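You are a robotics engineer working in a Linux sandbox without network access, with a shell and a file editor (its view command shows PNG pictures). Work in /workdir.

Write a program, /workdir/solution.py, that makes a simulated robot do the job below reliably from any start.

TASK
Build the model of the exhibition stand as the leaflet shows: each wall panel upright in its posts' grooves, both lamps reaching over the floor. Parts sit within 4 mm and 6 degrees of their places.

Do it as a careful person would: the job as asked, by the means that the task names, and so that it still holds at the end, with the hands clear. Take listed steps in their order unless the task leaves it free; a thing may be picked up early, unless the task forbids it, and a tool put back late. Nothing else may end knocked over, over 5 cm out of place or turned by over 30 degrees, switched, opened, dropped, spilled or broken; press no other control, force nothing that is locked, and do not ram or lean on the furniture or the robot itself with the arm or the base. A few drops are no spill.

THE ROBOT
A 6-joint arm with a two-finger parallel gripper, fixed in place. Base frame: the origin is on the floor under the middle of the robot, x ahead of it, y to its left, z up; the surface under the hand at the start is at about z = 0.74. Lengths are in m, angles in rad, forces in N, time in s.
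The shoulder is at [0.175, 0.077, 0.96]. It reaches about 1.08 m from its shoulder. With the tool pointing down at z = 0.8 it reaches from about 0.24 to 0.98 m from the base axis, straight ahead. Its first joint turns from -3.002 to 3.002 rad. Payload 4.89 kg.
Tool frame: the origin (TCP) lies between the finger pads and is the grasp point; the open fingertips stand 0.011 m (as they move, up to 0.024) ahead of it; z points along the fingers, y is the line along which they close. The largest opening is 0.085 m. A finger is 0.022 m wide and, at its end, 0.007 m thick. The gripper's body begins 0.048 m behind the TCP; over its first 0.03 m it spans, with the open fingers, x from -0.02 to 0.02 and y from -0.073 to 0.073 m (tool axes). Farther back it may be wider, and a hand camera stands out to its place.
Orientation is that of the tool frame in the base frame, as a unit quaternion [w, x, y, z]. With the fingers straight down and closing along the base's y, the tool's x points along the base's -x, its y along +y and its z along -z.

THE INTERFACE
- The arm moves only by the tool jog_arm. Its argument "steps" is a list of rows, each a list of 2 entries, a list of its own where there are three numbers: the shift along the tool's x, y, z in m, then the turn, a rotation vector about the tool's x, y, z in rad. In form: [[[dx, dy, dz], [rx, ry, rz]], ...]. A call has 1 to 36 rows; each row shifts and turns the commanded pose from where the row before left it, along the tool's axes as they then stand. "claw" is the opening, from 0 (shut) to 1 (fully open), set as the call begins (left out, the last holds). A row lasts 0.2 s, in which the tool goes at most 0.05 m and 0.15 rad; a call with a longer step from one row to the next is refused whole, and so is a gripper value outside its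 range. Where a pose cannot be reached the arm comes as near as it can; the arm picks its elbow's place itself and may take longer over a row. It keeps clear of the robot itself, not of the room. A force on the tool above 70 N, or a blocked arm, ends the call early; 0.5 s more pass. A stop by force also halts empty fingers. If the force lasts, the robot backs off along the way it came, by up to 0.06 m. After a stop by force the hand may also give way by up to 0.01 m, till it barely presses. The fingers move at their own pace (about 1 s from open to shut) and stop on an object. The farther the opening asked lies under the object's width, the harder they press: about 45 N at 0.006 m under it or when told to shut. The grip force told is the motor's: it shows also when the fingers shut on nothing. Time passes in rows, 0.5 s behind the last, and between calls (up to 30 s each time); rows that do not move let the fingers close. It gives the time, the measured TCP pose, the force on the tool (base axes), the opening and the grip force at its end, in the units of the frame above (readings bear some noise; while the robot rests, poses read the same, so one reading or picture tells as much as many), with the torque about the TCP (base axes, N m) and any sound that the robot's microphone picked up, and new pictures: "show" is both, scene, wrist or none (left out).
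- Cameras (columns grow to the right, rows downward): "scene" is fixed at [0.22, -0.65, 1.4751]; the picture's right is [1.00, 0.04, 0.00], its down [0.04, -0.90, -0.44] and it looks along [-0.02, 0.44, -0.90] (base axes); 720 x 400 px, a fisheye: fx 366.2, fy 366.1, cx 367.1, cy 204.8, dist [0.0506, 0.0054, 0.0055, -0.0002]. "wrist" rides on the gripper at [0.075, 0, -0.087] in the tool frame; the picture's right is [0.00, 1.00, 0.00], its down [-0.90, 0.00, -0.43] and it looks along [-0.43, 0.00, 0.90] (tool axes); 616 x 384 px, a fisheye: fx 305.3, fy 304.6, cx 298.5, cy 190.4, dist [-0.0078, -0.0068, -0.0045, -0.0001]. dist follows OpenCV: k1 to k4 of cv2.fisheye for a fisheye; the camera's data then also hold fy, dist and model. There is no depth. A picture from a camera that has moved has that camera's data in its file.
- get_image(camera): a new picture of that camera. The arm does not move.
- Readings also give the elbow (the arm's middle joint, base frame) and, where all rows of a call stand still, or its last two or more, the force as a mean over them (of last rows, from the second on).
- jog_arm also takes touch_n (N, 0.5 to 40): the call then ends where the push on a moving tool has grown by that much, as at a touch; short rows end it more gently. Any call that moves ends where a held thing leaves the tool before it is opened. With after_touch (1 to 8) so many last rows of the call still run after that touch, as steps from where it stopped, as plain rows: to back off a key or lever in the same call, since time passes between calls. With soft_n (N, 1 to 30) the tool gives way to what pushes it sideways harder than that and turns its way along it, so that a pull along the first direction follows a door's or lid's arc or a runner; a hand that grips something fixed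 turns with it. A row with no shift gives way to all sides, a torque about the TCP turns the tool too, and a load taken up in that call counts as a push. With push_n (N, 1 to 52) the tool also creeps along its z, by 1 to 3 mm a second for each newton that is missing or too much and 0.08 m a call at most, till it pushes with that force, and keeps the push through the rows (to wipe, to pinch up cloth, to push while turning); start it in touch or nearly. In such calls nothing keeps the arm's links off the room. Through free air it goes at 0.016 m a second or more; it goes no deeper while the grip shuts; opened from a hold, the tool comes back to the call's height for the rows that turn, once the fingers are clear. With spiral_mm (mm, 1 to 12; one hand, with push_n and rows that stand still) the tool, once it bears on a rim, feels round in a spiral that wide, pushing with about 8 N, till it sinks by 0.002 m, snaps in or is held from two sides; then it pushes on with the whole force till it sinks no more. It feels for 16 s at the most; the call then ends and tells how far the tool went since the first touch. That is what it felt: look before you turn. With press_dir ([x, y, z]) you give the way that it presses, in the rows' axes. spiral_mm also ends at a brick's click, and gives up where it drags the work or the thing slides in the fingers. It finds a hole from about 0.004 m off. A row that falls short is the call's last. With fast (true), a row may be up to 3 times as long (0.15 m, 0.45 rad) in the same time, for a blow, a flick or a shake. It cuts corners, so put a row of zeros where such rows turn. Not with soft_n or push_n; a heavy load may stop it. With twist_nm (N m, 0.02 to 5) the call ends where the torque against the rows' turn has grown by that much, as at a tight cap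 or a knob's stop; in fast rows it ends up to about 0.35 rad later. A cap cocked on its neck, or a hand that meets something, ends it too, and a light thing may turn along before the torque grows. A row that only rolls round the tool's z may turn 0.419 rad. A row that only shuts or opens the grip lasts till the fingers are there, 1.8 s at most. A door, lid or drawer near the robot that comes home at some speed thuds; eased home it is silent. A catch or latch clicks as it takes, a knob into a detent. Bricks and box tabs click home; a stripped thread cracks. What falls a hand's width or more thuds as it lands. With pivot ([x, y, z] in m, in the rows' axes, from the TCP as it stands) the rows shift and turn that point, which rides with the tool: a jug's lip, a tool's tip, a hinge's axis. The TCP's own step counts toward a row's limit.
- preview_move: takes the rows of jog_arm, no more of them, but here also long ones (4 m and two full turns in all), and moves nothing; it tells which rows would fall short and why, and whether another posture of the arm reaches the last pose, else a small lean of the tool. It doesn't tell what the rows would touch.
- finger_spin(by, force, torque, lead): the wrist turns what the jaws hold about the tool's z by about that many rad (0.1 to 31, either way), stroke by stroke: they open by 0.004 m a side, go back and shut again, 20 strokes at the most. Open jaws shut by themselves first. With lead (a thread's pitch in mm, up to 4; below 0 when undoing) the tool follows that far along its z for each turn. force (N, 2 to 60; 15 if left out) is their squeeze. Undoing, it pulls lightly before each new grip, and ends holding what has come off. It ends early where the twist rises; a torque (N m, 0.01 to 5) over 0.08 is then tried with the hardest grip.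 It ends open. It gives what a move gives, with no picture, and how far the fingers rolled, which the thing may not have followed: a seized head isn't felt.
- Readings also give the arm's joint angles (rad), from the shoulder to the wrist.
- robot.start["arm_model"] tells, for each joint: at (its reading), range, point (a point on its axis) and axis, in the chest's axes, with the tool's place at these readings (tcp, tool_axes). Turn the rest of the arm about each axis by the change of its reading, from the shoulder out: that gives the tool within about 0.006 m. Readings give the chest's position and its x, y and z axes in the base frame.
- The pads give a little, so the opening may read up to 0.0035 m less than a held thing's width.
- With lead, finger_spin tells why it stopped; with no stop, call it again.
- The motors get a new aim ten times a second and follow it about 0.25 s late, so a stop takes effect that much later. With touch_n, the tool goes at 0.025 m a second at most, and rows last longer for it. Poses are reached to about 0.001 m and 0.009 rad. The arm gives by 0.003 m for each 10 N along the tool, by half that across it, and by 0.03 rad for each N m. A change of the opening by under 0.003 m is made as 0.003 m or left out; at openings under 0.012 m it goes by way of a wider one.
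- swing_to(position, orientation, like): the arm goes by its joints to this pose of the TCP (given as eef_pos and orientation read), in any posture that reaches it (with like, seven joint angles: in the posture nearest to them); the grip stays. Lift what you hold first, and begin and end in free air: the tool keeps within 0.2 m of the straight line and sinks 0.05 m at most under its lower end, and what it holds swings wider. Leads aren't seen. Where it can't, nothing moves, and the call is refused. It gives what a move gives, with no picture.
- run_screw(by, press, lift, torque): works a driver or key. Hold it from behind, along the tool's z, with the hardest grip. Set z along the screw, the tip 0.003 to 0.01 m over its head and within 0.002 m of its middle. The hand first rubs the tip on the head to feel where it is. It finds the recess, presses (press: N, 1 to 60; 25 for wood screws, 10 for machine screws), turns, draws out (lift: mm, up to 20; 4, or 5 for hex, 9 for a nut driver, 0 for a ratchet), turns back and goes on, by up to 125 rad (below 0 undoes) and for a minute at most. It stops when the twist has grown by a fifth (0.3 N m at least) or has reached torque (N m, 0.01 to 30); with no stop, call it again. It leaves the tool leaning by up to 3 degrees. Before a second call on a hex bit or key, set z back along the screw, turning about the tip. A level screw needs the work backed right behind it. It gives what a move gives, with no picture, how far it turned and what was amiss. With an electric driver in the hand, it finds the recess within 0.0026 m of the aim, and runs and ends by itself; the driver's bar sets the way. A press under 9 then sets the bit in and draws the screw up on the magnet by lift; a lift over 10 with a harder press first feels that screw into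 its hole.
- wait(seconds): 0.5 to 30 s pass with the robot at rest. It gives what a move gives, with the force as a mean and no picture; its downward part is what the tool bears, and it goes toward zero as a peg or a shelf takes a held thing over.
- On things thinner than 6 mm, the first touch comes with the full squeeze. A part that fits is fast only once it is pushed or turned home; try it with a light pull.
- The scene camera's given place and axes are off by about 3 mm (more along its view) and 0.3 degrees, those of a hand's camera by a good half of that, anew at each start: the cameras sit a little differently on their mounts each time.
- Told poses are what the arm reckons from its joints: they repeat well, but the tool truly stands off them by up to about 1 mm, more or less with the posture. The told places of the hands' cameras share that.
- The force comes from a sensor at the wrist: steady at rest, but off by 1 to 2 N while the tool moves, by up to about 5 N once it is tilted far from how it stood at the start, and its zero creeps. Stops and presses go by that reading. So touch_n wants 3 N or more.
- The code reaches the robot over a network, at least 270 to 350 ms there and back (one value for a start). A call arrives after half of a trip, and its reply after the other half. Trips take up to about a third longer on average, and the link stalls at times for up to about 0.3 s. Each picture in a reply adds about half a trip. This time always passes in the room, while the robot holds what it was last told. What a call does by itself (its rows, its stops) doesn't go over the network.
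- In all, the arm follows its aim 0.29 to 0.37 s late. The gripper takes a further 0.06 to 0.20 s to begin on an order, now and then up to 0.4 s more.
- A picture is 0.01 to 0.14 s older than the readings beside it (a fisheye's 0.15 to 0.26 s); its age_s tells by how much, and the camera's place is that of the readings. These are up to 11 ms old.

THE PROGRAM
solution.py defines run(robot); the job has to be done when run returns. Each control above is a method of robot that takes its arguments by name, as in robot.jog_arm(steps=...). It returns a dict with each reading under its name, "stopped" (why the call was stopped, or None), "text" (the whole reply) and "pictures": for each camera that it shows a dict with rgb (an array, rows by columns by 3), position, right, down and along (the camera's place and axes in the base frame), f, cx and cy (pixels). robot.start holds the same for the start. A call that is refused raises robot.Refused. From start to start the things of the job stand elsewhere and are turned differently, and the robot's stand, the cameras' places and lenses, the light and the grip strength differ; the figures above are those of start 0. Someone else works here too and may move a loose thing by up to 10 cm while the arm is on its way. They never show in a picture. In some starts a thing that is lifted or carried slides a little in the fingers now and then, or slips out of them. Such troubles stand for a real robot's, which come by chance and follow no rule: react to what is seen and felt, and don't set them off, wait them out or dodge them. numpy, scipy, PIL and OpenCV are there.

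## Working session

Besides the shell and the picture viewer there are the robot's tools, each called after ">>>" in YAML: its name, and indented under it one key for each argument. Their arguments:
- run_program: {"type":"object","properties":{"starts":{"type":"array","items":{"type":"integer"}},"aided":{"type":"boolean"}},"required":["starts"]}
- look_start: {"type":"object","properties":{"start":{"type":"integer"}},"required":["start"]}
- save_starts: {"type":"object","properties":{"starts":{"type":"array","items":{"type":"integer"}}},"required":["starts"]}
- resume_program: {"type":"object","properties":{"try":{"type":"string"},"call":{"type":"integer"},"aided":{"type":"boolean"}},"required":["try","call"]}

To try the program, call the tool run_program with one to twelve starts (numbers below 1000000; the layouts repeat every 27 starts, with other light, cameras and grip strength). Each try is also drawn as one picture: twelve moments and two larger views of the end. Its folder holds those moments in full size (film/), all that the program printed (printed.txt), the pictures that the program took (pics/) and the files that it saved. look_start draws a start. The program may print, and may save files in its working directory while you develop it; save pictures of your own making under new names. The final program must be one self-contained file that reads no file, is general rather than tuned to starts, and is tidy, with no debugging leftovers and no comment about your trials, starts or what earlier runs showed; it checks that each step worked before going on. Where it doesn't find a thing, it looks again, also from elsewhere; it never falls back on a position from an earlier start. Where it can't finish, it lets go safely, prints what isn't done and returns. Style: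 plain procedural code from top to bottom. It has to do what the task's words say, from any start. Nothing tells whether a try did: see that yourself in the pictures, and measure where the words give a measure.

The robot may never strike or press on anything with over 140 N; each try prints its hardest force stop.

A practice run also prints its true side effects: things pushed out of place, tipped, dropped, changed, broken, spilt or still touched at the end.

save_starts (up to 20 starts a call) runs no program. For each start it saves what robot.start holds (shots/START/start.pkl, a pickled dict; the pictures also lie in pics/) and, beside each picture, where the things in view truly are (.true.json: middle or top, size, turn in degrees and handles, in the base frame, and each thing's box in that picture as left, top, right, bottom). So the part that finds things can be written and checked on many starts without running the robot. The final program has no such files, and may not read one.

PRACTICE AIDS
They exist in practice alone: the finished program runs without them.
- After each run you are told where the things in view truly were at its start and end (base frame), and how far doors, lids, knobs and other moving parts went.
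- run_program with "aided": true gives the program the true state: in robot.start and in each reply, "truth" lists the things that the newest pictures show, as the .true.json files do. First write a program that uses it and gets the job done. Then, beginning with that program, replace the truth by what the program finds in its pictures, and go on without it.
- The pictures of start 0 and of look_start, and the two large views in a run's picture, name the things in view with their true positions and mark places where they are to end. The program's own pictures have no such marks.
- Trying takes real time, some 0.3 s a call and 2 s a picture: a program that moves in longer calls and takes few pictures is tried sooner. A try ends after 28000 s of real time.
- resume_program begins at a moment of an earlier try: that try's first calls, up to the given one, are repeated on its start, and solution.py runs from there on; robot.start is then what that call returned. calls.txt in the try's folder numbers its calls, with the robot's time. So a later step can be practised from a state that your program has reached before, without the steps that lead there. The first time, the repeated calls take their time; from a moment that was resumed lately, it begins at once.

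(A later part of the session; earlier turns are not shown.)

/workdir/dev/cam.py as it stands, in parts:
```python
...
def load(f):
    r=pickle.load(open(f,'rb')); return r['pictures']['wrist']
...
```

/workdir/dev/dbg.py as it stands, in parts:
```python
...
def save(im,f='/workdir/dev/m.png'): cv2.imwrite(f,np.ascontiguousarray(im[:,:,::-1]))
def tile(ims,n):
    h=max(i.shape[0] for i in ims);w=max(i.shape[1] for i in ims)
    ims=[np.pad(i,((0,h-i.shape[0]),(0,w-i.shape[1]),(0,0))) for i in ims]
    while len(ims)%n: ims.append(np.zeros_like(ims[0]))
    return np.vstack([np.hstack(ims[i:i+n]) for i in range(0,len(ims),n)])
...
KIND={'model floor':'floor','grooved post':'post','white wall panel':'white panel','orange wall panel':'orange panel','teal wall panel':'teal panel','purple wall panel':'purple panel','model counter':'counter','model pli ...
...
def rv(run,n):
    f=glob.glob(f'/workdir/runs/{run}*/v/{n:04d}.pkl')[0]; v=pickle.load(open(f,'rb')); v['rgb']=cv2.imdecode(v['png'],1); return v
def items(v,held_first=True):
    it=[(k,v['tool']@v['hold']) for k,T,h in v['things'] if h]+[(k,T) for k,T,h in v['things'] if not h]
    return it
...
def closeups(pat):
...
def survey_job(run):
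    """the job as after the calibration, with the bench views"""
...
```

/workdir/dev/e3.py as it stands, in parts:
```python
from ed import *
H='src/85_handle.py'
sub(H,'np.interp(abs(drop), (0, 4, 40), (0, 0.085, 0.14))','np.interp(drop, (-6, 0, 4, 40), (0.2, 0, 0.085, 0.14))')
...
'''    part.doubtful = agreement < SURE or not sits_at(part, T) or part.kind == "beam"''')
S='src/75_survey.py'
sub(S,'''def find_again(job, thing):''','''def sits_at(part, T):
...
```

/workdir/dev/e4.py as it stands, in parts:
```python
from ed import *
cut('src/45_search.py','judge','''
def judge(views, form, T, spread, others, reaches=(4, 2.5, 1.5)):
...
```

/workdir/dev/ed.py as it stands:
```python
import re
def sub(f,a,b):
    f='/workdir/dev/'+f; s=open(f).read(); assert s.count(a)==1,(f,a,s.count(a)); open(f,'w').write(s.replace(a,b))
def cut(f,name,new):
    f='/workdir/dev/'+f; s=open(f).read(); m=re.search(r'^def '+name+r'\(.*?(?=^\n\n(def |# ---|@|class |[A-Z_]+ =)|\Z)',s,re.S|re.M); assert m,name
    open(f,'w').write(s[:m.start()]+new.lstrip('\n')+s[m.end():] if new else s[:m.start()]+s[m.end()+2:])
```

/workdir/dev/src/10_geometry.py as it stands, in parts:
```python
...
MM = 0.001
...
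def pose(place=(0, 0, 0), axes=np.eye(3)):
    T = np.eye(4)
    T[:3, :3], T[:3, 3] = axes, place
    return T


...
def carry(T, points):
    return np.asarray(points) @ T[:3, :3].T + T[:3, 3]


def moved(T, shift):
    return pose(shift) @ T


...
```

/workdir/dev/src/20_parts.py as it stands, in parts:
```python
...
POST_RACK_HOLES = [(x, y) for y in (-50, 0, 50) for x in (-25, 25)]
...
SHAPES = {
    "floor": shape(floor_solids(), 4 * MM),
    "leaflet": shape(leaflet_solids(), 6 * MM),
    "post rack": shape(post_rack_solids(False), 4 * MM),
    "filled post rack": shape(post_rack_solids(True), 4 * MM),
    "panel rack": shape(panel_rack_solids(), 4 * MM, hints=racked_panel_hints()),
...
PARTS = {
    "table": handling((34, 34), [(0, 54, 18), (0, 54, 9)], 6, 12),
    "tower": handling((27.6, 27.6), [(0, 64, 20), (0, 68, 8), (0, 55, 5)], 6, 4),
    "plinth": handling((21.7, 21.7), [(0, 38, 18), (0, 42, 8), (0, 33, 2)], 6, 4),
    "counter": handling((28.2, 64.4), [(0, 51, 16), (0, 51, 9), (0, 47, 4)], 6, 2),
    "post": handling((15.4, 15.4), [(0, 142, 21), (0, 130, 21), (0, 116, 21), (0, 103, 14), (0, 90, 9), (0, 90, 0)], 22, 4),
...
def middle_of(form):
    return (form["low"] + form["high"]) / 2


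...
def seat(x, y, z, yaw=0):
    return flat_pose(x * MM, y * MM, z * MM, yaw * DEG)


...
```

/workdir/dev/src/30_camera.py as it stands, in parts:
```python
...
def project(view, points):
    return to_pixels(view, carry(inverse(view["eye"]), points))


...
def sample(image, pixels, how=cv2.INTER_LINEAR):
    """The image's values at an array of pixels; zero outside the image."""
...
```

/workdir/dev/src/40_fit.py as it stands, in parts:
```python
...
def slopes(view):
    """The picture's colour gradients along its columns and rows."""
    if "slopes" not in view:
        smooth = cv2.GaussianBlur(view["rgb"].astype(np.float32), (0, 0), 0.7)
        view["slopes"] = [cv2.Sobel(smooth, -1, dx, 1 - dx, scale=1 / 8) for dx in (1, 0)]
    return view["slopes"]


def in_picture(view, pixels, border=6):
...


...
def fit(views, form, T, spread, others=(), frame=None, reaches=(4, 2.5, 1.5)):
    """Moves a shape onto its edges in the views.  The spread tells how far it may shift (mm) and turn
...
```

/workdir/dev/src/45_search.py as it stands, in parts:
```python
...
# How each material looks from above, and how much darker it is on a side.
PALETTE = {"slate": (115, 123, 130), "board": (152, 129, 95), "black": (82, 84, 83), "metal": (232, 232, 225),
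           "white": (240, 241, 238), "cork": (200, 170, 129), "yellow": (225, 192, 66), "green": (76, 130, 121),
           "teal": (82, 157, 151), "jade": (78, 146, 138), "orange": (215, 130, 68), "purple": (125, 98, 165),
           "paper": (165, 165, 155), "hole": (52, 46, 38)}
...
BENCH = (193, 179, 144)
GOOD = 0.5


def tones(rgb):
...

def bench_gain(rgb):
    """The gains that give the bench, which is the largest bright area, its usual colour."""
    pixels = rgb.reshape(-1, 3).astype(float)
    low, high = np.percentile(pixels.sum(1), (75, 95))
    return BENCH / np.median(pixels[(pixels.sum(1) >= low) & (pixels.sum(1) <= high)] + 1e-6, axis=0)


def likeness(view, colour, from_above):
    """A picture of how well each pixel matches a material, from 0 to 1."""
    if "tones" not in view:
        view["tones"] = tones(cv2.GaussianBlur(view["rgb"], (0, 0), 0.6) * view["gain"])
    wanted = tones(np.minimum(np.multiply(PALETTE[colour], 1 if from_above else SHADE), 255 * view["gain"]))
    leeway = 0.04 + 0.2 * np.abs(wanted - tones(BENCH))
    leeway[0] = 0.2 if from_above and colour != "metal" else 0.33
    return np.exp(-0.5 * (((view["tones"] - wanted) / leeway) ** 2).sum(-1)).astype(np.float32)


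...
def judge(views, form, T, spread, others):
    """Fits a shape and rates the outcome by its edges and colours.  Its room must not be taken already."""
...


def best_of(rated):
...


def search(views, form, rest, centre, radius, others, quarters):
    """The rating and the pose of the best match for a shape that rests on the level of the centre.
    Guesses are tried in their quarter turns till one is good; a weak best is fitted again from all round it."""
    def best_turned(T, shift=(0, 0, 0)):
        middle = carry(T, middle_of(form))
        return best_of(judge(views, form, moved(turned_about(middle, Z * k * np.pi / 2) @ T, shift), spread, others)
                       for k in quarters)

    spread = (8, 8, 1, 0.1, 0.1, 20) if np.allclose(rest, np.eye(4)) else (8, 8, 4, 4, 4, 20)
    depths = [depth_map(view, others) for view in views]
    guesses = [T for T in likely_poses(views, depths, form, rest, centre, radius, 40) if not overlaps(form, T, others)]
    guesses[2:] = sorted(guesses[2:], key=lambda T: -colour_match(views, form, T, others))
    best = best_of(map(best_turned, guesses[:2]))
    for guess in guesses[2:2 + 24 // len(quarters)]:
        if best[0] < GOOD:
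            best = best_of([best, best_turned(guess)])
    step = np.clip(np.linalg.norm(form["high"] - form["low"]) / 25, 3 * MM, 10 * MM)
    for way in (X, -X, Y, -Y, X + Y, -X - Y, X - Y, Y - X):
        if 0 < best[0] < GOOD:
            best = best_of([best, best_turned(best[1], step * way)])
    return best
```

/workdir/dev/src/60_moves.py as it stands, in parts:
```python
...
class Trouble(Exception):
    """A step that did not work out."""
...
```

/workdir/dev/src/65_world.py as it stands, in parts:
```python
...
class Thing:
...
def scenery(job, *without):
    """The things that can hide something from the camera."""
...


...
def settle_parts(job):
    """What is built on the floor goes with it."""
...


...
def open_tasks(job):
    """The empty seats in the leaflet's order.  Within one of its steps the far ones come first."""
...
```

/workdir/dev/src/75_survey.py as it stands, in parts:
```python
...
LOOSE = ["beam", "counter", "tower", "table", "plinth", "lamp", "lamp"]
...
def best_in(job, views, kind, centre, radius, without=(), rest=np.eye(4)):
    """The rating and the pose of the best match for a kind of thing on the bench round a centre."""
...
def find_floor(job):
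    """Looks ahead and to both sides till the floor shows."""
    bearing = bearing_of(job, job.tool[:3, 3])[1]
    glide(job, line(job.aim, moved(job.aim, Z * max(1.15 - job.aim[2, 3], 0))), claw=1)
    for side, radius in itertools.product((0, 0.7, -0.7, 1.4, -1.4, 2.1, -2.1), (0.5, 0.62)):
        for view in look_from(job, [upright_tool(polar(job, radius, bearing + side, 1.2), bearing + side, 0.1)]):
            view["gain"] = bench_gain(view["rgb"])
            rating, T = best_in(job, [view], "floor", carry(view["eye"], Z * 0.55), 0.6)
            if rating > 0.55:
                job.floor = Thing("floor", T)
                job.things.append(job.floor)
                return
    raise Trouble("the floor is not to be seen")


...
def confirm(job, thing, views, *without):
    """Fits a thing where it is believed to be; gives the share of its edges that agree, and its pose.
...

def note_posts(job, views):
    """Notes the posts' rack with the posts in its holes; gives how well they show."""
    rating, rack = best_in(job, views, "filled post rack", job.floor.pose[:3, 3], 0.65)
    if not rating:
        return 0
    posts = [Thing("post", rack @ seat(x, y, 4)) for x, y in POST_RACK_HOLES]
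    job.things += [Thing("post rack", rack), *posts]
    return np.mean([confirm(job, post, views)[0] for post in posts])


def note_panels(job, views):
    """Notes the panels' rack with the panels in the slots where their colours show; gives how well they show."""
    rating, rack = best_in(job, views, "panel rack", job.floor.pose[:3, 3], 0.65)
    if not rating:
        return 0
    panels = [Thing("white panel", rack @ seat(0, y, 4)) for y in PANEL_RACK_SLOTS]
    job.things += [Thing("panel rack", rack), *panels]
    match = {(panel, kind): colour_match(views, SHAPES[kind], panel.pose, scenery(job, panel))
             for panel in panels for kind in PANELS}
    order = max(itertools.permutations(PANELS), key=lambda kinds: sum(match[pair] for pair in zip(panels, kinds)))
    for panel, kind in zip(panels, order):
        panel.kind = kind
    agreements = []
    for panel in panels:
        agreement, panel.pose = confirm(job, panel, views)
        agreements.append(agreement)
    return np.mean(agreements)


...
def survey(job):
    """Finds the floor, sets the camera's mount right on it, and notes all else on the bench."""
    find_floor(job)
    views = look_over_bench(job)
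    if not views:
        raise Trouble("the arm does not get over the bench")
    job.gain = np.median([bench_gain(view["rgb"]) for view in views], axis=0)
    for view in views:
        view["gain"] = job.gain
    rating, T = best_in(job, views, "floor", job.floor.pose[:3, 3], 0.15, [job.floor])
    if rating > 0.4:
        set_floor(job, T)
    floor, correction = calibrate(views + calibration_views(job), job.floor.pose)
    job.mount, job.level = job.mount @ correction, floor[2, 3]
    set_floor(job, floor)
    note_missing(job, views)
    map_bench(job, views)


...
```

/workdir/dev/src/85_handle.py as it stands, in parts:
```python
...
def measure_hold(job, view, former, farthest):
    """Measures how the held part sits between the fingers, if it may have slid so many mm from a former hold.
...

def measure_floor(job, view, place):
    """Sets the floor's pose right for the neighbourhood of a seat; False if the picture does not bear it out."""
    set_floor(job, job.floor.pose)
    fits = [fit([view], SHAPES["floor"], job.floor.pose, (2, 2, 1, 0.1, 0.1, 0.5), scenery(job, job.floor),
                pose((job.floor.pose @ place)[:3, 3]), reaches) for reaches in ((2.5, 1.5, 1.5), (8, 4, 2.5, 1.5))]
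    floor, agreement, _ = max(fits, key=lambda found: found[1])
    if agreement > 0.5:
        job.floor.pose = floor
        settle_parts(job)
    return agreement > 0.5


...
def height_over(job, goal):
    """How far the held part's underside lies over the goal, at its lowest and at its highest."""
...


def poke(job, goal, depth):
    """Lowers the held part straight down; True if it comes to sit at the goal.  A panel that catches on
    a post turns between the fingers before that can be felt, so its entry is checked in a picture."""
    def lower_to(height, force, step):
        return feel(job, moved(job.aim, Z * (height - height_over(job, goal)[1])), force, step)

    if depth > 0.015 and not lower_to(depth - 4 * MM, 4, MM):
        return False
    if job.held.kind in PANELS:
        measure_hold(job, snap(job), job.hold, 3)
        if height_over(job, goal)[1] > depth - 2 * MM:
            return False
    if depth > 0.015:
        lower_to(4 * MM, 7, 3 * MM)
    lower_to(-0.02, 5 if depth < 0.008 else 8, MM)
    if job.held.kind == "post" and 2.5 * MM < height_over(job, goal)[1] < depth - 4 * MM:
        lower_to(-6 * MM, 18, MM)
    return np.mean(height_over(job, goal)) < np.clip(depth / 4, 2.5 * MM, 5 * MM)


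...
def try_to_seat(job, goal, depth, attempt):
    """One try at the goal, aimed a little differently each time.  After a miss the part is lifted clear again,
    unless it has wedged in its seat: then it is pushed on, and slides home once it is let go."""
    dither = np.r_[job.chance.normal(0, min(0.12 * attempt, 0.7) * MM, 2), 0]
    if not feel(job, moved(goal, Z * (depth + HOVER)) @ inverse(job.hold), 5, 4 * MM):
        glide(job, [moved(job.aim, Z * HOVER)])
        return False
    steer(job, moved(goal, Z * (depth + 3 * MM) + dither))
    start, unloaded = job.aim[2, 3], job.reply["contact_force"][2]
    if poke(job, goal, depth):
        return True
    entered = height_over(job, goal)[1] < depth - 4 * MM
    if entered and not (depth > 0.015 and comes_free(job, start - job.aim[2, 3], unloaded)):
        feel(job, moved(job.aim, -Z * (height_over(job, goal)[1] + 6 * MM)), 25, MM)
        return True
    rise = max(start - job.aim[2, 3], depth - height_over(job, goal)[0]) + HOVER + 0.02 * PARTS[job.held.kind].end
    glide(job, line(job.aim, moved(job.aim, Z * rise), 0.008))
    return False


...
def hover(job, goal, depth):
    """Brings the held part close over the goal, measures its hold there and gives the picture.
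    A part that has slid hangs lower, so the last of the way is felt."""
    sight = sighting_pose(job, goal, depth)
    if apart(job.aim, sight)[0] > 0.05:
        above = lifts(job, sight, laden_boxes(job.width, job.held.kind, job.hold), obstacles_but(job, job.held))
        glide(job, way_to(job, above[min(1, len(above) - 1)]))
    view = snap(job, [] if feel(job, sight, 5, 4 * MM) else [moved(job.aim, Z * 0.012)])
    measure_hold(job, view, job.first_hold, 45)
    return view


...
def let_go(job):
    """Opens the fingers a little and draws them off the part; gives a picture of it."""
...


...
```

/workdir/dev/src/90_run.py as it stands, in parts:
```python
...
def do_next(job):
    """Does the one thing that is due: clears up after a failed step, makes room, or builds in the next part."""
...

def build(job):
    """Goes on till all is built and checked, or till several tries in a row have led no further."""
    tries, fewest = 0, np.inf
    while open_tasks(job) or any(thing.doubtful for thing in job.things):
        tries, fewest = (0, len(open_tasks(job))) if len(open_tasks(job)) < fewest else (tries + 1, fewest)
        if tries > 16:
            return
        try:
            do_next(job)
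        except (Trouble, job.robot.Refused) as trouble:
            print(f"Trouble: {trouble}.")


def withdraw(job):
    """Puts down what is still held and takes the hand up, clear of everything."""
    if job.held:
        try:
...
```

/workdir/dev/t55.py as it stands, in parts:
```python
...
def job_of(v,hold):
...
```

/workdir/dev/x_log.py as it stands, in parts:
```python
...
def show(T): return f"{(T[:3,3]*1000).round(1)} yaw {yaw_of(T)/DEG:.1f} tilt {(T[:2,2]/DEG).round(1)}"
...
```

```bash
cd /workdir/dev; export OMP_NUM_THREADS=1; cat > e1.py <<'E'
from ed import *
cut('src/45_search.py','bench_gain','''
def bench_gain(rgb):
    """The gains that give the bench, which is the largest bright area, its usual colour.
    A colour that is cut off at full brightness goes by blue."""
    pixels = rgb.reshape(-1, 3).astype(float)
    low, high = np.percentile(pixels.sum(1), (75, 95))
    colour = np.median(pixels[(pixels.sum(1) >= low) & (pixels.sum(1) <= high)] + 1e-6, axis=0)
    return np.where(colour > 250, (BENCH / colour).min(), BENCH / colour)


def slate_gain(views, floor):
    """The gains that give the floor's top its usual colour."""
    points = carry(floor, SHAPES["floor"]["faces"][SHAPES["floor"]["colours"] == "slate", 0])
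    shown = [(view["rgb"], project(view, points)[in_picture(view, project(view, points))]) for view in views]
    return PALETTE["slate"] / np.median(np.vstack([sample(rgb, pixels) for rgb, pixels in shown if len(pixels)]), axis=0)
''')
sub('src/45_search.py','"slate": (115, 123, 130)','"slate": (117, 125, 132)')
sub('src/75_survey.py','            if rating > 0.55:\n','            if rating > 0.35:\n')
sub('src/75_survey.py','''    job.gain = np.median([bench_gain(view["rgb"]) for view in views], axis=0)
''','''    job.gain = slate_gain(views, job.floor.pose)
''')
sub('src/75_survey.py','    if rating > 0.4:\n','    if rating > 0.25:\n')
cut('src/75_survey.py','note_posts','''
def note_posts(job, views, rack):
    """Notes the posts' rack with the posts in its holes; gives how well they show."""
    posts = [Thing("post", rack @ seat(x, y, 4)) for x, y in POST_RACK_HOLES]
    job.things += [Thing("post rack", rack), *posts]
    return np.mean([confirm(job, post, views)[0] for post in posts])
''')
sub('src/75_survey.py','''def note_panels(job, views):''','''def note_panels(job, views, rack):''')
sub('src/75_survey.py','''    rating, rack = best_in(job, views, "panel rack", job.floor.pose[:3, 3], 0.65)
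    if not rating:
        return 0
''','')
cut('src/75_survey.py','note','''
def note_rack(job, views, kind):
    """Notes a rack with all that stands in it; gives how well that shows.
    Its holes repeat, so it is also tried one hole further to each side."""
    form, fill, shifts = {"post rack": ("filled post rack", note_posts, (50 * X, 50 * Y)),
                          "panel rack": ("panel rack", note_panels, (60 * Y,))}[kind]
    rating, found = best_in(job, views, form, job.floor.pose[:3, 3], 0.65)
    if not rating:
        return 0
    racks = [found] + [judge(views, SHAPES[form], found @ pose(way * shift * MM), UPRIGHT, scenery(job))[1]
                       for shift in shifts for way in (1, -1)]
    known, rated = job.things, []
    for rack in racks:
        job.things = list(known)
        rated.append((fill(job, views, rack), job.things))
    shown, job.things = best_of(rated)
    return shown


def note(job, views, kind, least):
    """Adds a thing of this kind to what is known, if the views show one well enough."""
    known = list(job.things)
    if kind.endswith("rack"):
        shown = note_rack(job, views, kind) > least + 0.2
    else:
        rating, T = best_in(job, views, kind, job.floor.pose[:3, 3], 0.65)
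        job.things.append(Thing(kind, T))
        shown = rating > least + 0.12 * (kind == "leaflet")
    if not shown:
        job.things = known
''')
sub('src/45_search.py','GOOD = 0.5\n','GOOD = 0.5\nUPRIGHT = (8, 8, 1, 0.1, 0.1, 20)\n')
sub('src/45_search.py','spread = (8, 8, 1, 0.1, 0.1, 20) if','spread = UPRIGHT if')
E
python3 e1.py; cat t34.py
```

```text
from dbg import *
import dbg,time
K=float(sys.argv[1]); runs=RUNS[int(sys.argv[2])::int(sys.argv[3])]
last=[]
_b=dbg.best_in
def b(*a,**k):
    r=_b(*a,**k); last.append(r[0]); return r
dbg.best_in=b
for run in runs:
    job,V=survey_job(run); t=time.time()
    if K!=1:
        k=K*job.gain.mean()
        for v in V: v['rgb']=np.clip(v['rgb']*k,0,255).astype(np.uint8)
        job.gain=np.median([bench_gain(v['rgb']) for v in V],axis=0)
        for v in V: v['gain']=job.gain
    o=[]
    for kind in ["leaflet", "post rack", "panel rack"] + LOOSE:
        ok=note(job,V,kind,.3); s=f'{kind[:5]} {last[-1]:.2f}'
        if ok:
            T=[t_ for t_ in job.things if t_.kind==kind][-1].pose; d=[np.linalg.norm((T-u.pose)[:2,3]) for u in job.true if u.kind==kind]
            if not d or min(d)>.005: s+='?'
        else: s+='!!'
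        o.append(s)
    print(run[-3:],*o,round(time.time()-t),flush=True)
    if K==1: pickle.dump(([(t_.kind,t_.pose) for t_ in job.things],job.arm,job.level,job.gain),open(f'cache/world_{int(run.split("start")[1])%27}.pkl','wb'))
```

```bash
cd /workdir/dev; export OMP_NUM_THREADS=1; cat > t88.py <<'E'
"""offline survey against truth: t88.py K(0: as is, else exposure) k n runglob..."""
from dbg import *
import dbg,time
K=float(sys.argv[1]); runs=[r.split('/')[-1] for r in sorted(sum((glob.glob(f'/workdir/runs/{p}') for p in sys.argv[4:]),[]))][int(sys.argv[2])::int(sys.argv[3])]
last=[]
_b=dbg.best_in
def b(*a,**k):
    r=_b(*a,**k); last.append(r[0]); return r
dbg.best_in=b
for run in runs:
    try: job,V=survey_job(run)
    except Exception as e: print(run,'no survey'); continue
    t=time.time()
    tr={}
    for f in sorted(glob.glob(f'/workdir/runs/{run}/v/*.pkl'))[:16]:
        for u in pickle.load(open(f,'rb'))['truth'] or []:
            if u['name'] in KIND: tr.setdefault(KIND[u['name']],set()).add(tuple(u['centre']))
    job.gain=slate_gain(V,job.floor.pose)
    if K:
        k=K*job.gain.mean()
        for v in V: v['rgb']=np.clip(v['rgb']*k,0,255).astype(np.uint8)
        job.gain=slate_gain(V,job.floor.pose)
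    for v in V: v['gain']=job.gain
    o=[]
    for kind in ["leaflet", "post rack", "panel rack"] + LOOSE:
        n=len(job.things); note(job,V,kind,.33); s=f'{kind[:5]} {last[-1]:.2f}'
        if len(job.things)==n: s+='!!'
        for th in job.things[n:]:
            true=[np.array(c) for c in tr.get(th.kind,[])]+[carry(u.pose,middle_of(SHAPES[u.kind])) for u in job.true if u.kind==th.kind and th.kind in('lamp','leaflet')]
            if true and min(np.linalg.norm((carry(th.pose,middle_of(SHAPES[th.kind]))-c)[:2]) for c in true)>.006: s+='?'
        o.append(s)
    print(run[-3:],*o,round(time.time()-t),flush=True)
E
(python3 t88.py 0 0 2 '027*' > o0.txt &  python3 t88.py 0 1 2 '027*' > o1.txt; wait); cat o0.txt o1.txt
```

```text
300 leafl 0.51 post  0.48 panel 0.36 beam 0.57 count 0.61 tower 0.57 table 0.50 plint 0.43 lamp 0.52 lamp 0.50 56
305 leafl 0.50 post  0.52 panel 0.34 beam 0.55 count 0.59 tower 0.59 table 0.62 plint 0.55 lamp 0.55 lamp 0.52 44
307 leafl 0.56 post  0.56 panel 0.43 beam 0.62 count 0.66 tower 0.62 table 0.63 plint 0.54 lamp 0.54 lamp 0.52 44
315 leafl 0.55 post  0.44 panel 0.37 beam 0.54 count 0.64 tower 0.54 table 0.47 plint 0.44 lamp 0.53 lamp 0.46 71
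317 leafl 0.61 post  0.53 panel 0.37 beam 0.67 count 0.72 tower 0.63 table 0.53 plint 0.44 lamp 0.50 lamp 0.50 60
320 leafl 0.62 post  0.45!! panel 0.34 beam 0.55 count 0.58 tower 0.53 table 0.51 plint 0.27!! lamp 0.44 lamp 0.42 59
301 leafl 0.55 post  0.52 panel 0.43 beam 0.54 count 0.63 tower 0.56 table 0.55 plint 0.49 lamp 0.61 lamp 0.61 44
027_start306 no survey
312 leafl 0.63 post  0.48 panel 0.45 beam 0.55 count 0.64 tower 0.61 table 0.64 plint 0.58 lamp 0.59 lamp 0.54 45
316 leafl 0.53 post  0.51 panel 0.42 beam 0.62 count 0.65 tower 0.57 table 0.59 plint 0.47 lamp 0.58 lamp 0.53 44
319 leafl 0.51 post  0.54 panel 0.47 beam 0.61 count 0.61 tower 0.59 table 0.57 plint 0.58 lamp 0.61 lamp 0.60 43
337 leafl 0.53 post  0.50 panel 0.39 beam 0.60 count 0.63 tower 0.58 table 0.60 plint 0.52 lamp 0.63 lamp 0.54 51
```

```bash
cd /workdir/dev; export OMP_NUM_THREADS=1; python3 lg.py 027_start320 1500; cat > t85.py <<'E'
from dbg import *
ims=[]
for run,n in (('027_start320',8),('027_start319',8)):
    ims.append(rv(run,n)['rgb'])
for run in ('027_start320','027_start319'):
    fs=[v for v,k,T,o in closeups(run) if k=='post'][:1]
    ims.append(fs[0]['rgb'])
save(tile(ims,2))
E
python3 t85.py
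```

```text
027_start320 [333] END 1407 takes 17 | 18:conf-post8/0.46 18:conf-post8/0.44 18:conf-post8/0.54 18:conf-post8/0.51 26:conf-post16/0.47 26:conf-post16/0.53
```

View /workdir/dev/m.png

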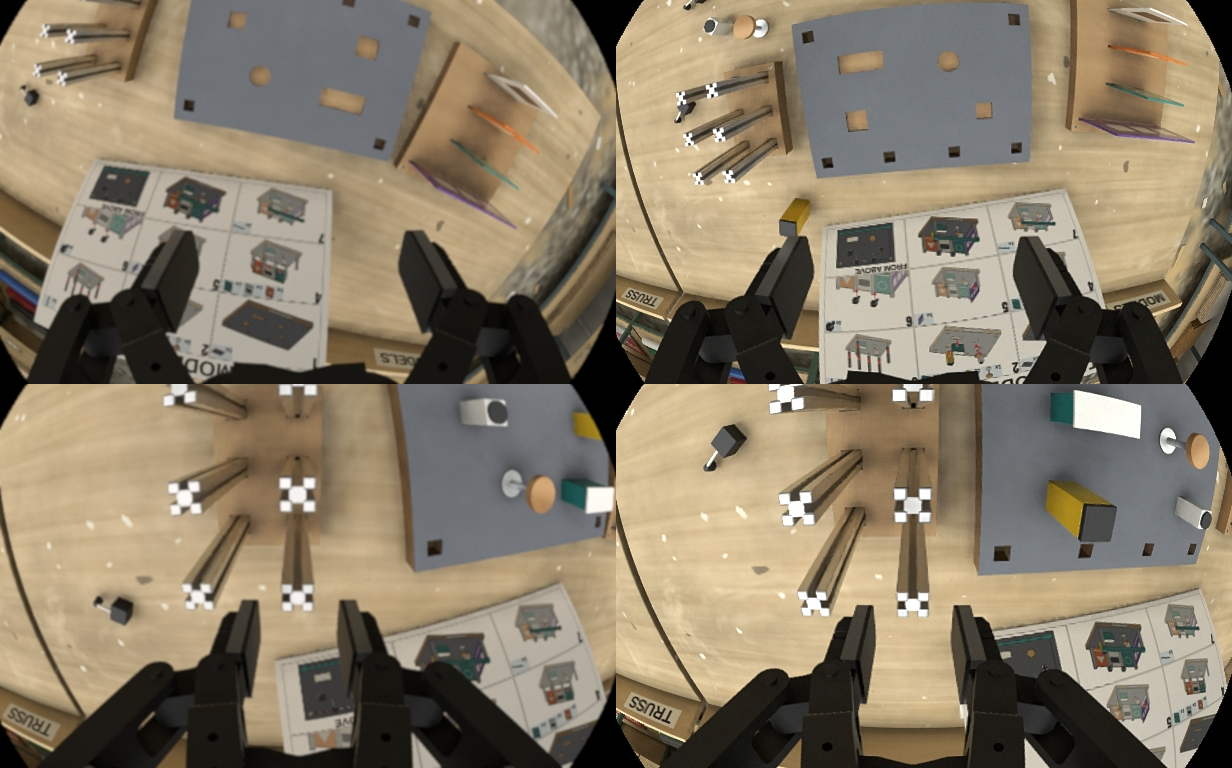

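```bash
cd /workdir/dev; export OMP_NUM_THREADS=1; cat > t89.py <<'E'
from dbg import *
import dbg
def sharp(im):
    b=np.array(BENCH)/bench_gain(im); g=im.astype(np.float32).mean(2)
    return np.percentile(np.hypot(cv2.Sobel(g,-1,1,0),cv2.Sobel(g,-1,0,1)),99.7)/b.mean()
for d in sorted(glob.glob('/workdir/runs/02[67]*')):
    print(d[-3:],round(sharp(cv2.imread(d+'/pics/000_wrist.png')[:,:,::-1]),2),end='; ')
print()
def mk(sig,k,un=0):
    def slopes(view):
        if "slopes" not in view:
            smooth = cv2.GaussianBlur(view["rgb"].astype(np.float32), (0, 0), sig)*k
            if un: smooth=smooth+un*(smooth-cv2.GaussianBlur(smooth,(0,0),1.0))
            view["slopes"] = [cv2.Sobel(smooth, -1, dx, 1 - dx, scale=1 / 8) for dx in (1, 0)]
        return view["slopes"]
    return slopes
for run in ('027_start320','027_start319','027_start337'):
    job,V=survey_job(run); job.things=job.true; job.floor=job.things[0]
    for sig,k,un in ((.7,1,0),(.7,1.3,0),(.4,1,0),(.4,1.3,0),(.5,1,1)):
        dbg.slopes=mk(sig,k,un)
        for v in V: v.pop('slopes',0)
        o={}
        for t in job.things:
            if t.kind in LOOSE+['post']:
                o.setdefault(t.kind,[]).append(confirm(job,t,V)[0])
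        t=Thing('post',moved([t for t in job.things if t.kind=='post'][0].pose,np.array([.025,.02,0]))); o['false']=[confirm(job,t,V)[0]]
        print(run[-3:],sig,k,un,{a:round(float(np.mean(b)),2) for a,b in o.items()})
E
python3 t89.py
```

```text
271 2.44; 272 3.09; 277 2.48; 281 2.52; 282 3.09; 284 2.21; 286 2.82; 287 2.93; 291 2.83; 310 3.15; 300 2.28; 301 2.85; 305 3.45; 306 2.68; 307 3.45; 312 3.35; 315 2.32; 316 2.79; 317 2.67; 319 3.38; 320 2.05; 337 3.16; 
320 0.7 1 0 {'beam': 0.92, 'counter': 0.75, 'tower': 0.8, 'table': 0.68, 'lamp': 0.67, 'post': 0.52, 'plinth': 0.54, 'false': 0.26}
320 0.7 1.3 0 {'beam': 0.92, 'counter': 0.75, 'tower': 0.8, 'table': 0.69, 'lamp': 0.67, 'post': 0.53, 'plinth': 0.56, 'false': 0.26}
320 0.4 1 0 {'beam': 0.91, 'counter': 0.76, 'tower': 0.82, 'table': 0.7, 'lamp': 0.67, 'post': 0.56, 'plinth': 0.59, 'false': 0.27}
320 0.4 1.3 0 {'beam': 0.91, 'counter': 0.76, 'tower': 0.82, 'table': 0.71, 'lamp': 0.67, 'post': 0.57, 'plinth': 0.6, 'false': 0.3}
320 0.5 1 1 {'beam': 0.91, 'counter': 0.77, 'tower': 0.84, 'table': 0.71, 'lamp': 0.67, 'post': 0.59, 'plinth': 0.63, 'false': 0.29}
319 0.7 1 0 {'post': 0.69, 'beam': 0.8, 'counter': 0.93, 'tower': 0.9, 'table': 0.77, 'plinth': 0.79, 'lamp': 0.86, 'false': 0.3}
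319 0.7 1.3 0 {'post': 0.69, 'beam': 0.8, 'counter': 0.93, 'tower': 0.9, 'table': 0.77, 'plinth': 0.79, 'lamp': 0.86, 'false': 0.35}
319 0.4 1 0 {'post': 0.75, 'beam': 0.84, 'counter': 0.93, 'tower': 0.92, 'table': 0.84, 'plinth': 0.83, 'lamp': 0.87, 'false': 0.35}
319 0.4 1.3 0 {'post': 0.75, 'beam': 0.85, 'counter': 0.93, 'tower': 0.92, 'table': 0.84, 'plinth': 0.83, 'lamp': 0.87, 'false': 0.33}
319 0.5 1 1 {'post': 0.76, 'beam': 0.85, 'counter': 0.94, 'tower': 0.93, 'table': 0.85, 'plinth': 0.84, 'lamp': 0.87, 'false': 0.41}
337 0.7 1 0 {'post': 0.65, 'beam': 0.89, 'counter': 0.92, 'tower': 0.84, 'table': 0.75, 'plinth': 0.71, 'lamp': 0.87, 'false': 0.33}
337 0.7 1.3 0 {'post': 0.65, 'beam': 0.89, 'counter': 0.92, 'tower': 0.84, 'table': 0.75, 'plinth': 0.71, 'lamp': 0.87, 'false': 0.35}
337 0.4 1 0 {'post': 0.74, 'beam': 0.9, 'counter': 0.93, 'tower': 0.86, 'table': 0.82, 'plinth': 0.78, 'lamp': 0.9, 'false': 0.39}
337 0.4 1.3 0 {'post': 0.74, 'beam': 0.9, 'counter': 0.93, 'tower': 0.86, 'table': 0.82, 'plinth': 0.78, 'lamp': 0.9, 'false': 0.38}
337 0.5 1 1 {'post': 0.76, 'beam': 0.9, 'counter': 0.94, 'tower': 0.87, 'table': 0.83, 'plinth': 0.81, 'lamp': 0.9, 'false': 0.41}
```

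```bash
cd /workdir/dev; export OMP_NUM_THREADS=1; python3 - <<'E'
from ed import *
sub('src/40_fit.py','(0, 0), 0.7)','(0, 0), 0.55)')
E
(python3 t88.py 1.75 0 2 '027*' > o0.txt &  python3 t88.py 1.75 1 2 '027*' > o1.txt; wait); cat o0.txt o1.txt
```

```text
300 leafl 0.24!! post  0.42!! panel 0.32 beam 0.58 count 0.32!! tower 0.54 table 0.39 plint 0.30!! lamp 0.43 lamp 0.39 72
305 leafl 0.28!! post  0.47 panel 0.33 beam 0.57 count 0.47 tower 0.61 table 0.41 plint 0.41 lamp 0.51 lamp 0.50 97
307 leafl 0.23!! post  0.52 panel 0.32 beam 0.63 count 0.50 tower 0.60 table 0.41 plint 0.49 lamp 0.52 lamp 0.50 86
315 leafl 0.23!! post  0.32!! panel 0.28 beam 0.50 count 0.34 tower 0.48 table 0.24!! plint 0.26!! lamp 0.44 lamp 0.34 76
317 leafl 0.48 post  0.47 panel 0.19!! beam 0.61 count 0.38 tower 0.56 table 0.15!! plint 0.30!! lamp 0.42 lamp 0.40 93
320 leafl 0.56 post  0.35!! panel 0.13!! beam 0.47 count 0.46 tower 0.41 table 0.34 plint 0.23!! lamp 0.35 lamp 0.34 67
301 leafl 0.20!! post  0.47 panel 0.33 beam 0.54 count 0.41 tower 0.56 table 0.21!! plint 0.40 lamp 0.60 lamp 0.58 80
027_start306 no survey
312 leafl 0.61 post  0.44 panel 0.34 beam 0.53 count 0.51 tower 0.63 table 0.51 plint 0.55 lamp 0.59 lamp 0.53 62
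316 leafl 0.53 post  0.44 panel 0.28 beam 0.64 count 0.49 tower 0.53 table 0.42 plint 0.36 lamp 0.50 lamp 0.47 98
319 leafl 0.58 post  0.48 panel 0.34 beam 0.63 count 0.47 tower 0.57 table 0.49 plint 0.50 lamp 0.62 lamp 0.58 77
337 leafl 0.25!! post  0.44 panel 0.29 beam 0.59 count 0.41 tower 0.54 table 0.45 plint 0.43 lamp 0.56 lamp 0.47 99
```

```bash
cd /workdir/dev; export OMP_NUM_THREADS=1; cat > t85.py <<'E'
from dbg import *
save(tile([cv2.imread(f'/workdir/runs/{r}/pics/000_{c}.png')[:,:,::-1] for r in ('027_start306','022_start225') for c in ('wrist','scene')],2))
E
python3 t85.py
```

```text
(no output)
```

View /workdir/dev/m.png

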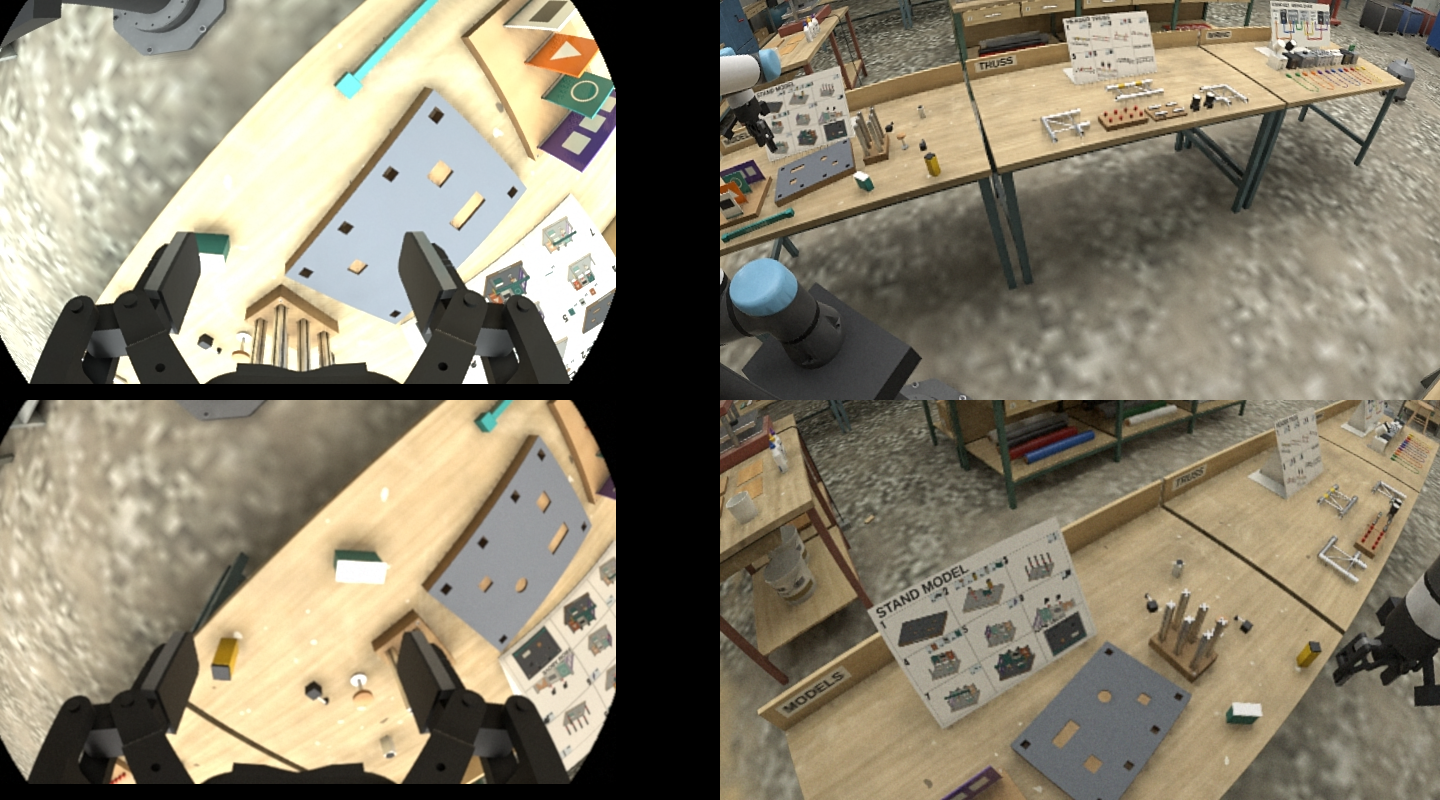

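```bash
cd /workdir/dev; export OMP_NUM_THREADS=1; cat > e2.py <<'E'
from ed import *
sub('src/85_handle.py','''def measure_floor(job, view, place):''','''def lengthwise_slide(job, view):
    """How far a long part has slid along its length, or 0 if no slide explains the picture.
    Where neither of its ends shows, this is the middle of the stretch that is possible."""
    slides, others = np.arange(-0.1, 0.101, 0.004), scenery(job, job.held)
    fits = [fit([view], SHAPES[job.held.kind], job.tool @ job.first_hold @ pose(X * slide), (2, 0.6, 1, 0.2, 0.5, 0.2),
                others, job.tool, (6, 3, 1.5))[1:] for slide in slides]
    merit = np.array([agreement * count * (agreement > 0.65) for agreement, count in fits])
    return slides[merit >= 0.9 * merit.max()].mean()


def measure_floor(job, view, place):''')
sub('src/85_handle.py','''    measure_hold(job, view, job.first_hold, 45)
    return view
''','''    if measure_hold(job, view, job.first_hold, 45) < 0.6 and PARTS[job.held.kind].end:
        slide = lengthwise_slide(job, view)
        if abs(slide) > 5 * MM:
            job.hold = job.first_hold = job.first_hold @ pose(X * slide)
            raise Trouble(f"the {job.held.kind} has slid along between the fingers")
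    return view
''')
sub('src/85_handle.py','''def poke(job, goal, depth):''','''def lowest_seat(kind):
    """How far under its goal a part may still be seated.  One that sits on posts can also pass beside them."""
    return -6 * MM if kind in ("lamp", "beam") else -20 * MM


def poke(job, goal, depth):''')
sub('src/85_handle.py','''    lower_to(-0.02, 5 if depth < 0.008 else 8, MM)
''','''    if lower_to(lowest_seat(job.held.kind), 5 if depth < 0.008 else 8, MM):
        return False
''')
sub('src/85_handle.py','''    entered = height_over(job, goal)[1] < depth - 4 * MM
''','''    entered = lowest_seat(job.held.kind) + 2 * MM < height_over(job, goal)[1] < depth - 4 * MM
''')
sub('src/85_handle.py','''    settle_parts(job)
    let_go(job)
''','''    settle_parts(job)
    part.doubtful, job.held = True, None
''')
cut('src/90_run.py','build','''
def build(job):
    """Goes on till all is built and checked, or till several tries in a row have led no further."""
    outcomes, fewest = [], np.inf
    while open_tasks(job) or any(thing.doubtful for thing in job.things):
        if len(open_tasks(job)) < fewest:
            outcomes, fewest = [], len(open_tasks(job))
        try:
            do_next(job)
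            outcomes.append(None)
        except (Trouble, job.robot.Refused) as trouble:
            print(f"Trouble: {trouble}.")
            outcomes.append(str(trouble))
        if len(outcomes) > 24 or (outcomes[-1] and outcomes.count(outcomes[-1]) > 4):
            return
''')
E
python3 e2.py; cat t59.py; cat wd.py | head -30; cat > t90.py <<'E'
from dbg import *
from t55 import job_of
v=rv('027_start312',372); j=job_of(v,v['hold']); j.first_hold=v['hold']; print(lengthwise_slide(j,v))
for run in ('027_start300','027_start320','027_start316'):
  for f in sorted(glob.glob(f'/workdir/runs/{run}/v/*.pkl')):
    v=pickle.load(open(f,'rb')); h=[k for k,T,h in v['things'] if h]
    if h and h[0] in('beam','purple panel'):
        v['rgb']=cv2.imdecode(v['png'],1); o=[]
        for s in (0,-.03,.02,.05):
            j=job_of(v,v['hold']); j.first_hold=v['hold']@pose(X*s); a=measure_hold(j,v,j.first_hold,45); o.append((s,round(float(a),2),round(float(lengthwise_slide(j,v)),3)))
        print(run,v['calls'],h,o)
E
python3 t90.py
```

```text
from wd import *
import collections
def stage(s,kind):
    job=world(s); job.floor_drawn=True
    for k,place in open_tasks(job):
        if k==kind and (kind!='post' or len(spare(job,'post'))==1): break
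        p=spare(job,k)[0]; p.seat=place
    settle_parts(job); return job,spare(job,kind)[0]
def drop(job,part,rng,rest):
    for _ in range(999):
        c=job.floor.pose[:3,3]+np.r_[rng.uniform(-.3,.3,2),0]; on=rng.random()<.25
        T=flat_pose(c[0],c[1],job.level+on*.028,rng.uniform(-np.pi,np.pi))@rest
        if bearing_of(job,c)[0]>bearing_of(job,job.floor.pose[:3,3])[0]+.1: continue
        L=np.abs((inverse(job.floor.pose)@T@pose(middle_of(SHAPES[part.kind])))[:2,3])
        if on and (L[0]>.14 or L[1]>.1): continue
        if on_bench(job,part.kind,[T])[0] and gaps_round(part.kind,[T],obstacles_but(job,part,*([job.floor] if on else []))[1:])[0]>.002:
            part.pose=T; return on
if __name__=='__main__':
  rng=np.random.default_rng(1)
  for kind,ri in [a.split(':') for a in sys.argv[2:]]:
    res=[]
    for s in LAY[::int(sys.argv[1])]:
        job,part=stage(s,kind); on=drop(job,part,rng,rests_of(kind)[int(ri)]); LOG.clear(); t=time.time()
        try:
            for k in range(5):
                if part.seat is None: do_next(job)
        except Trouble as e: LOG.append('NO')
        res.append(part.seat is not None); print(s,kind,ri,'F' if on else '',*LOG,round(time.time()-t),end=' | ',flush=True)
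    print('\n',kind,ri,sum(res),len(res))
from dbg import *
import dbg,time
dbg.robot_allows=lambda *a:True
def world(s):
    th,arm,level,gain=pickle.load(open(f'/workdir/dev/cache/world_{s}.pkl','rb'))
    job=SimpleNamespace(arm=arm,level=level,held=None,things=[Thing(k,T) for k,T in th],gain=gain,chance=np.random.default_rng(0),bad_grasps=[],floor_drawn=False,bench=pickle.load(open(f'/workdir/dev/cache/bench_{s}.pkl','rb')))
    job.floor=job.things[0]
    b=bearing_of(job,job.floor.pose[:3,3])[1]
    job.aim=job.tool=upright_tool(polar(job,0.5,b,1.15),b); job.width=.085
    return job
import os
LAY=[s for s in range(27) if os.path.exists(f'/workdir/dev/cache/world_{s}.pkl')]
def tilt_of(g): return round(float(np.arcsin(np.clip(g.tool[2,0],-1,1))/DEG))

LOG=[]
def _take(job,plan): job.hold=inverse(plan.grasp.tool); job.held=plan.part; job.plan=plan; job.bad_grasps.append(np.eye(4))
def _set_down(job,goal):
    LOG.append(f'ASIDE:{job.held.kind[:4]}{job.plan.cost:.1f}'); job.held.pose=goal; job.held=None
def _build_in(job,plan,place):
    if plan.cost>3: LOG.append(f'{plan.part.kind[:3]}{plan.cost:.1f}/{tilt_of(plan.grasp)}')
    plan.part.seat=place@plan.spin; settle_parts(job)
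def _draw(job,shift):
    c,g=min(hook_grips(job,shift),key=lambda p:p[0]); left=[t.kind for t in in_floors_way(job,shift)]
    LOG.append(f'DRAW{np.linalg.norm(shift)*1e3:.0f}({c:.1f}){left or ""}'); set_floor(job,moved(job.floor.pose,shift)); job.floor_drawn=True
    if hasattr(job,'hook'): job.hook(job)
dbg.take,dbg.set_down,dbg.build_in,dbg.draw_floor=_take,_set_down,_build_in,_draw
def dry(job):
    LOG.clear(); t=time.time()
    for k in range(35):
        if not open_tasks(job): break
-0.06599999999999998
027_start300 258 ['purple panel'] [(0, 0.86, -0.004), (-0.03, 0.6, 0.026), (0.02, 0.27, -0.024), (0.05, 0.4, -0.054)]
027_start300 265 ['purple panel'] [(0, 0.88, 0.003), (-0.03, 0.65, 0.034), (0.02, 0.29, -0.017), (0.05, 0.42, -0.046)]
027_start300 330 ['beam'] [(0, 0.78, 0.0), (-0.03, 0.65, 0.03), (0.02, 0.42, -0.02), (0.05, 0.21, -0.05)]
027_start320 270 ['purple panel'] [(0, 0.9, 0.003), (-0.03, 0.58, 0.039), (0.02, 0.57, -0.017), (0.05, 0.32, -0.041)]
027_start320 277 ['purple panel'] [(0, 0.89, 0.005), (-0.03, 0.55, 0.036), (0.02, 0.55, -0.015), (0.05, 0.38, -0.044)]
027_start320 324 ['beam'] [(0, 0.79, 0.0), (-0.03, 0.66, 0.03), (0.02, 0.4, -0.02), (0.05, 0.25, -0.05)]
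027_start316 268 ['purple panel'] [(0, 0.87, 0.008), (-0.03, 0.63, 0.036), (0.02, 0.59, -0.012), (0.05, 0.3, -0.044)]
027_start316 272 ['purple panel'] [(0, 0.89, 0.004), (-0.03, 0.57, 0.036), (0.02, 0.48, -0.016), (0.05, 0.53, -0.044)]
027_start316 318 ['beam'] [(0, 0.79, 0.0), (-0.03, 0.62, 0.028), (0.02, 0.46, -0.02), (0.05, 0.22, -0.052)]
```

```bash
cd /workdir/dev; export OMP_NUM_THREADS=1; cat > e3.py <<'E'
from ed import *
cut('src/85_handle.py','lengthwise_slide','''
def lengthwise_slide(job, view):
    """How far the held beam has slid along its length, or 0 if its measured hold explains the picture as well.
    Where neither of its ends shows, this is the middle of the stretch that is possible."""
    def merit(hold):
        _, agreement, count = fit([view], SHAPES["beam"], job.tool @ hold, (2, 0.6, 1, 0.2, 0.5, 0.2),
                                  scenery(job, job.held), job.tool, (6, 3, 1.5))
        return agreement * count

    slides = np.arange(-0.1, 0.101, 0.004)
    merits = np.array([merit(job.first_hold @ pose(X * slide)) for slide in slides])
    return 0 if merit(job.hold) >= 0.85 * merits.max() else slides[merits >= 0.9 * merits.max()].mean()
''')
sub('src/85_handle.py','''    if measure_hold(job, view, job.first_hold, 45) < 0.6 and PARTS[job.held.kind].end:
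        slide = lengthwise_slide(job, view)
        if abs(slide) > 5 * MM:
            job.hold = job.first_hold = job.first_hold @ pose(X * slide)
            raise Trouble(f"the {job.held.kind} has slid along between the fingers")
''','''    measure_hold(job, view, job.first_hold, 45)
    slide = lengthwise_slide(job, view) if job.held.kind == "beam" else 0
    if abs(slide) > 3 * MM:
        job.hold = job.first_hold = job.first_hold @ pose(X * slide)
        raise Trouble("the beam has slid along between the fingers")
''')
E
python3 e3.py; cat > t90.py <<'E'
from dbg import *
from t55 import job_of
for run in sorted(glob.glob('/workdir/runs/02[3-7]*')):
  first=None
  for f in sorted(glob.glob(f'{run}/v/*.pkl')):
    v=pickle.load(open(f,'rb')); h=[k for k,T,h in v['things'] if h]
    if not h: first=None
    if h and h[0] in('beam',):
        first=v['hold'] if first is None else first
        v['rgb']=cv2.imdecode(v['png'],1); o=[]
        for s in (0,-.03,-.008,.008,.05):
            j=job_of(v,v['hold']); j.first_hold=first@pose(X*s); a=measure_hold(j,v,j.first_hold,45); o.append((round(float(a),2),round(1e3*float(s+lengthwise_slide(j,v)))))
        print(run[-3:],v['calls'],o,flush=True)
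E
python3 t90.py
```

```text
245 41 [(0.67, 0), (0.61, 2), (0.39, 0), (0.11, 0), (0.25, 2)]
259 348 [(0.85, 0), (0.63, 2), (0.53, 0), (0.18, 0), (0.28, 2)]
260 43 [(0.89, 0), (0.64, 2), (0.39, 0), (0.15, 0), (0.24, 2)]
260 347 [(0.78, 0), (0.56, -2), (0.45, 0), (0.13, 0), (0.28, -2)]
275 27 [(0.67, 0), (0.53, 2), (0.36, 2), (0.18, 2), (0.27, 2)]
275 341 [(0.84, 0), (0.65, 0), (0.42, 0), (0.22, 0), (0.25, 0)]
276 422 [(0.79, 0), (0.64, 0), (0.38, 0), (0.25, 0), (0.27, 0)]
294 352 [(0.76, 0), (0.7, 2), (0.35, 0), (0.27, 0), (0.24, 2)]
295 335 [(0.83, 0), (0.65, 0), (0.35, 0), (0.22, 0), (0.28, 0)]
296 306 [(0.83, 0), (0.72, 0), (0.39, 0), (0.3, 0), (0.27, 0)]
271 328 [(0.89, 0), (0.7, 2), (0.35, 0), (0.28, 0), (0.38, 2)]
272 45 [(0.81, 0), (0.72, -2), (0.31, 0), (0.17, 0), (0.26, -2)]
272 367 [(0.82, 0), (0.66, 2), (0.3, 0), (0.29, 0), (0.2, 2)]
277 361 [(0.77, 0), (0.66, 0), (0.34, 0), (0.14, 0), (0.25, 0)]
281 351 [(0.79, 0), (0.67, 0), (0.45, 0), (0.3, 0), (0.27, 0)]
282 337 [(0.86, 0), (0.65, 2), (0.37, 0), (0.27, 0), (0.27, 2)]
284 310 [(0.83, 0), (0.67, 0), (0.34, 0), (0.11, 0), (0.23, 0)]
286 314 [(0.83, 0), (0.68, 2), (0.41, 0), (0.29, 0), (0.25, 2)]
287 43 [(0.89, 0), (0.67, -2), (0.37, 0), (0.21, 0), (0.25, -2)]
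287 361 [(0.84, 0), (0.71, -2), (0.38, 0), (0.27, 0), (0.32, -2)]
291 319 [(0.85, 0), (0.67, 2), (0.37, 0), (0.3, 0), (0.24, 2)]
300 330 [(0.78, 0), (0.65, 0), (0.3, 0), (0.1, 0), (0.21, 0)]
307 318 [(0.8, 0), (0.67, 0), (0.44, 0), (0.11, 0), (0.23, 0)]
312 372 [(0.47, -66), (0.78, -69), (0.56, -66), (0.48, -66), (0.26, -38)]
315 331 [(0.8, 0), (0.3, 2), (0.25, 0), (0.46, 0), (0.6, 2)]
316 318 [(0.79, 0), (0.62, -2), (0.51, 0), (0.17, 0), (0.22, -2)]
317 364 [(0.82, 0), (0.67, 0), (0.59, 0), (0.3, 0), (0.26, 0)]
319 322 [(0.78, 0), (0.63, 2), (0.48, 0), (0.12, 0), (0.25, 2)]
320 324 [(0.79, 0), (0.66, 0), (0.43, 0), (0.1, 0), (0.25, 0)]
337 318 [(0.76, 0), (0.62, -2), (0.36, 0), (0.18, 0), (0.31, -2)]
```

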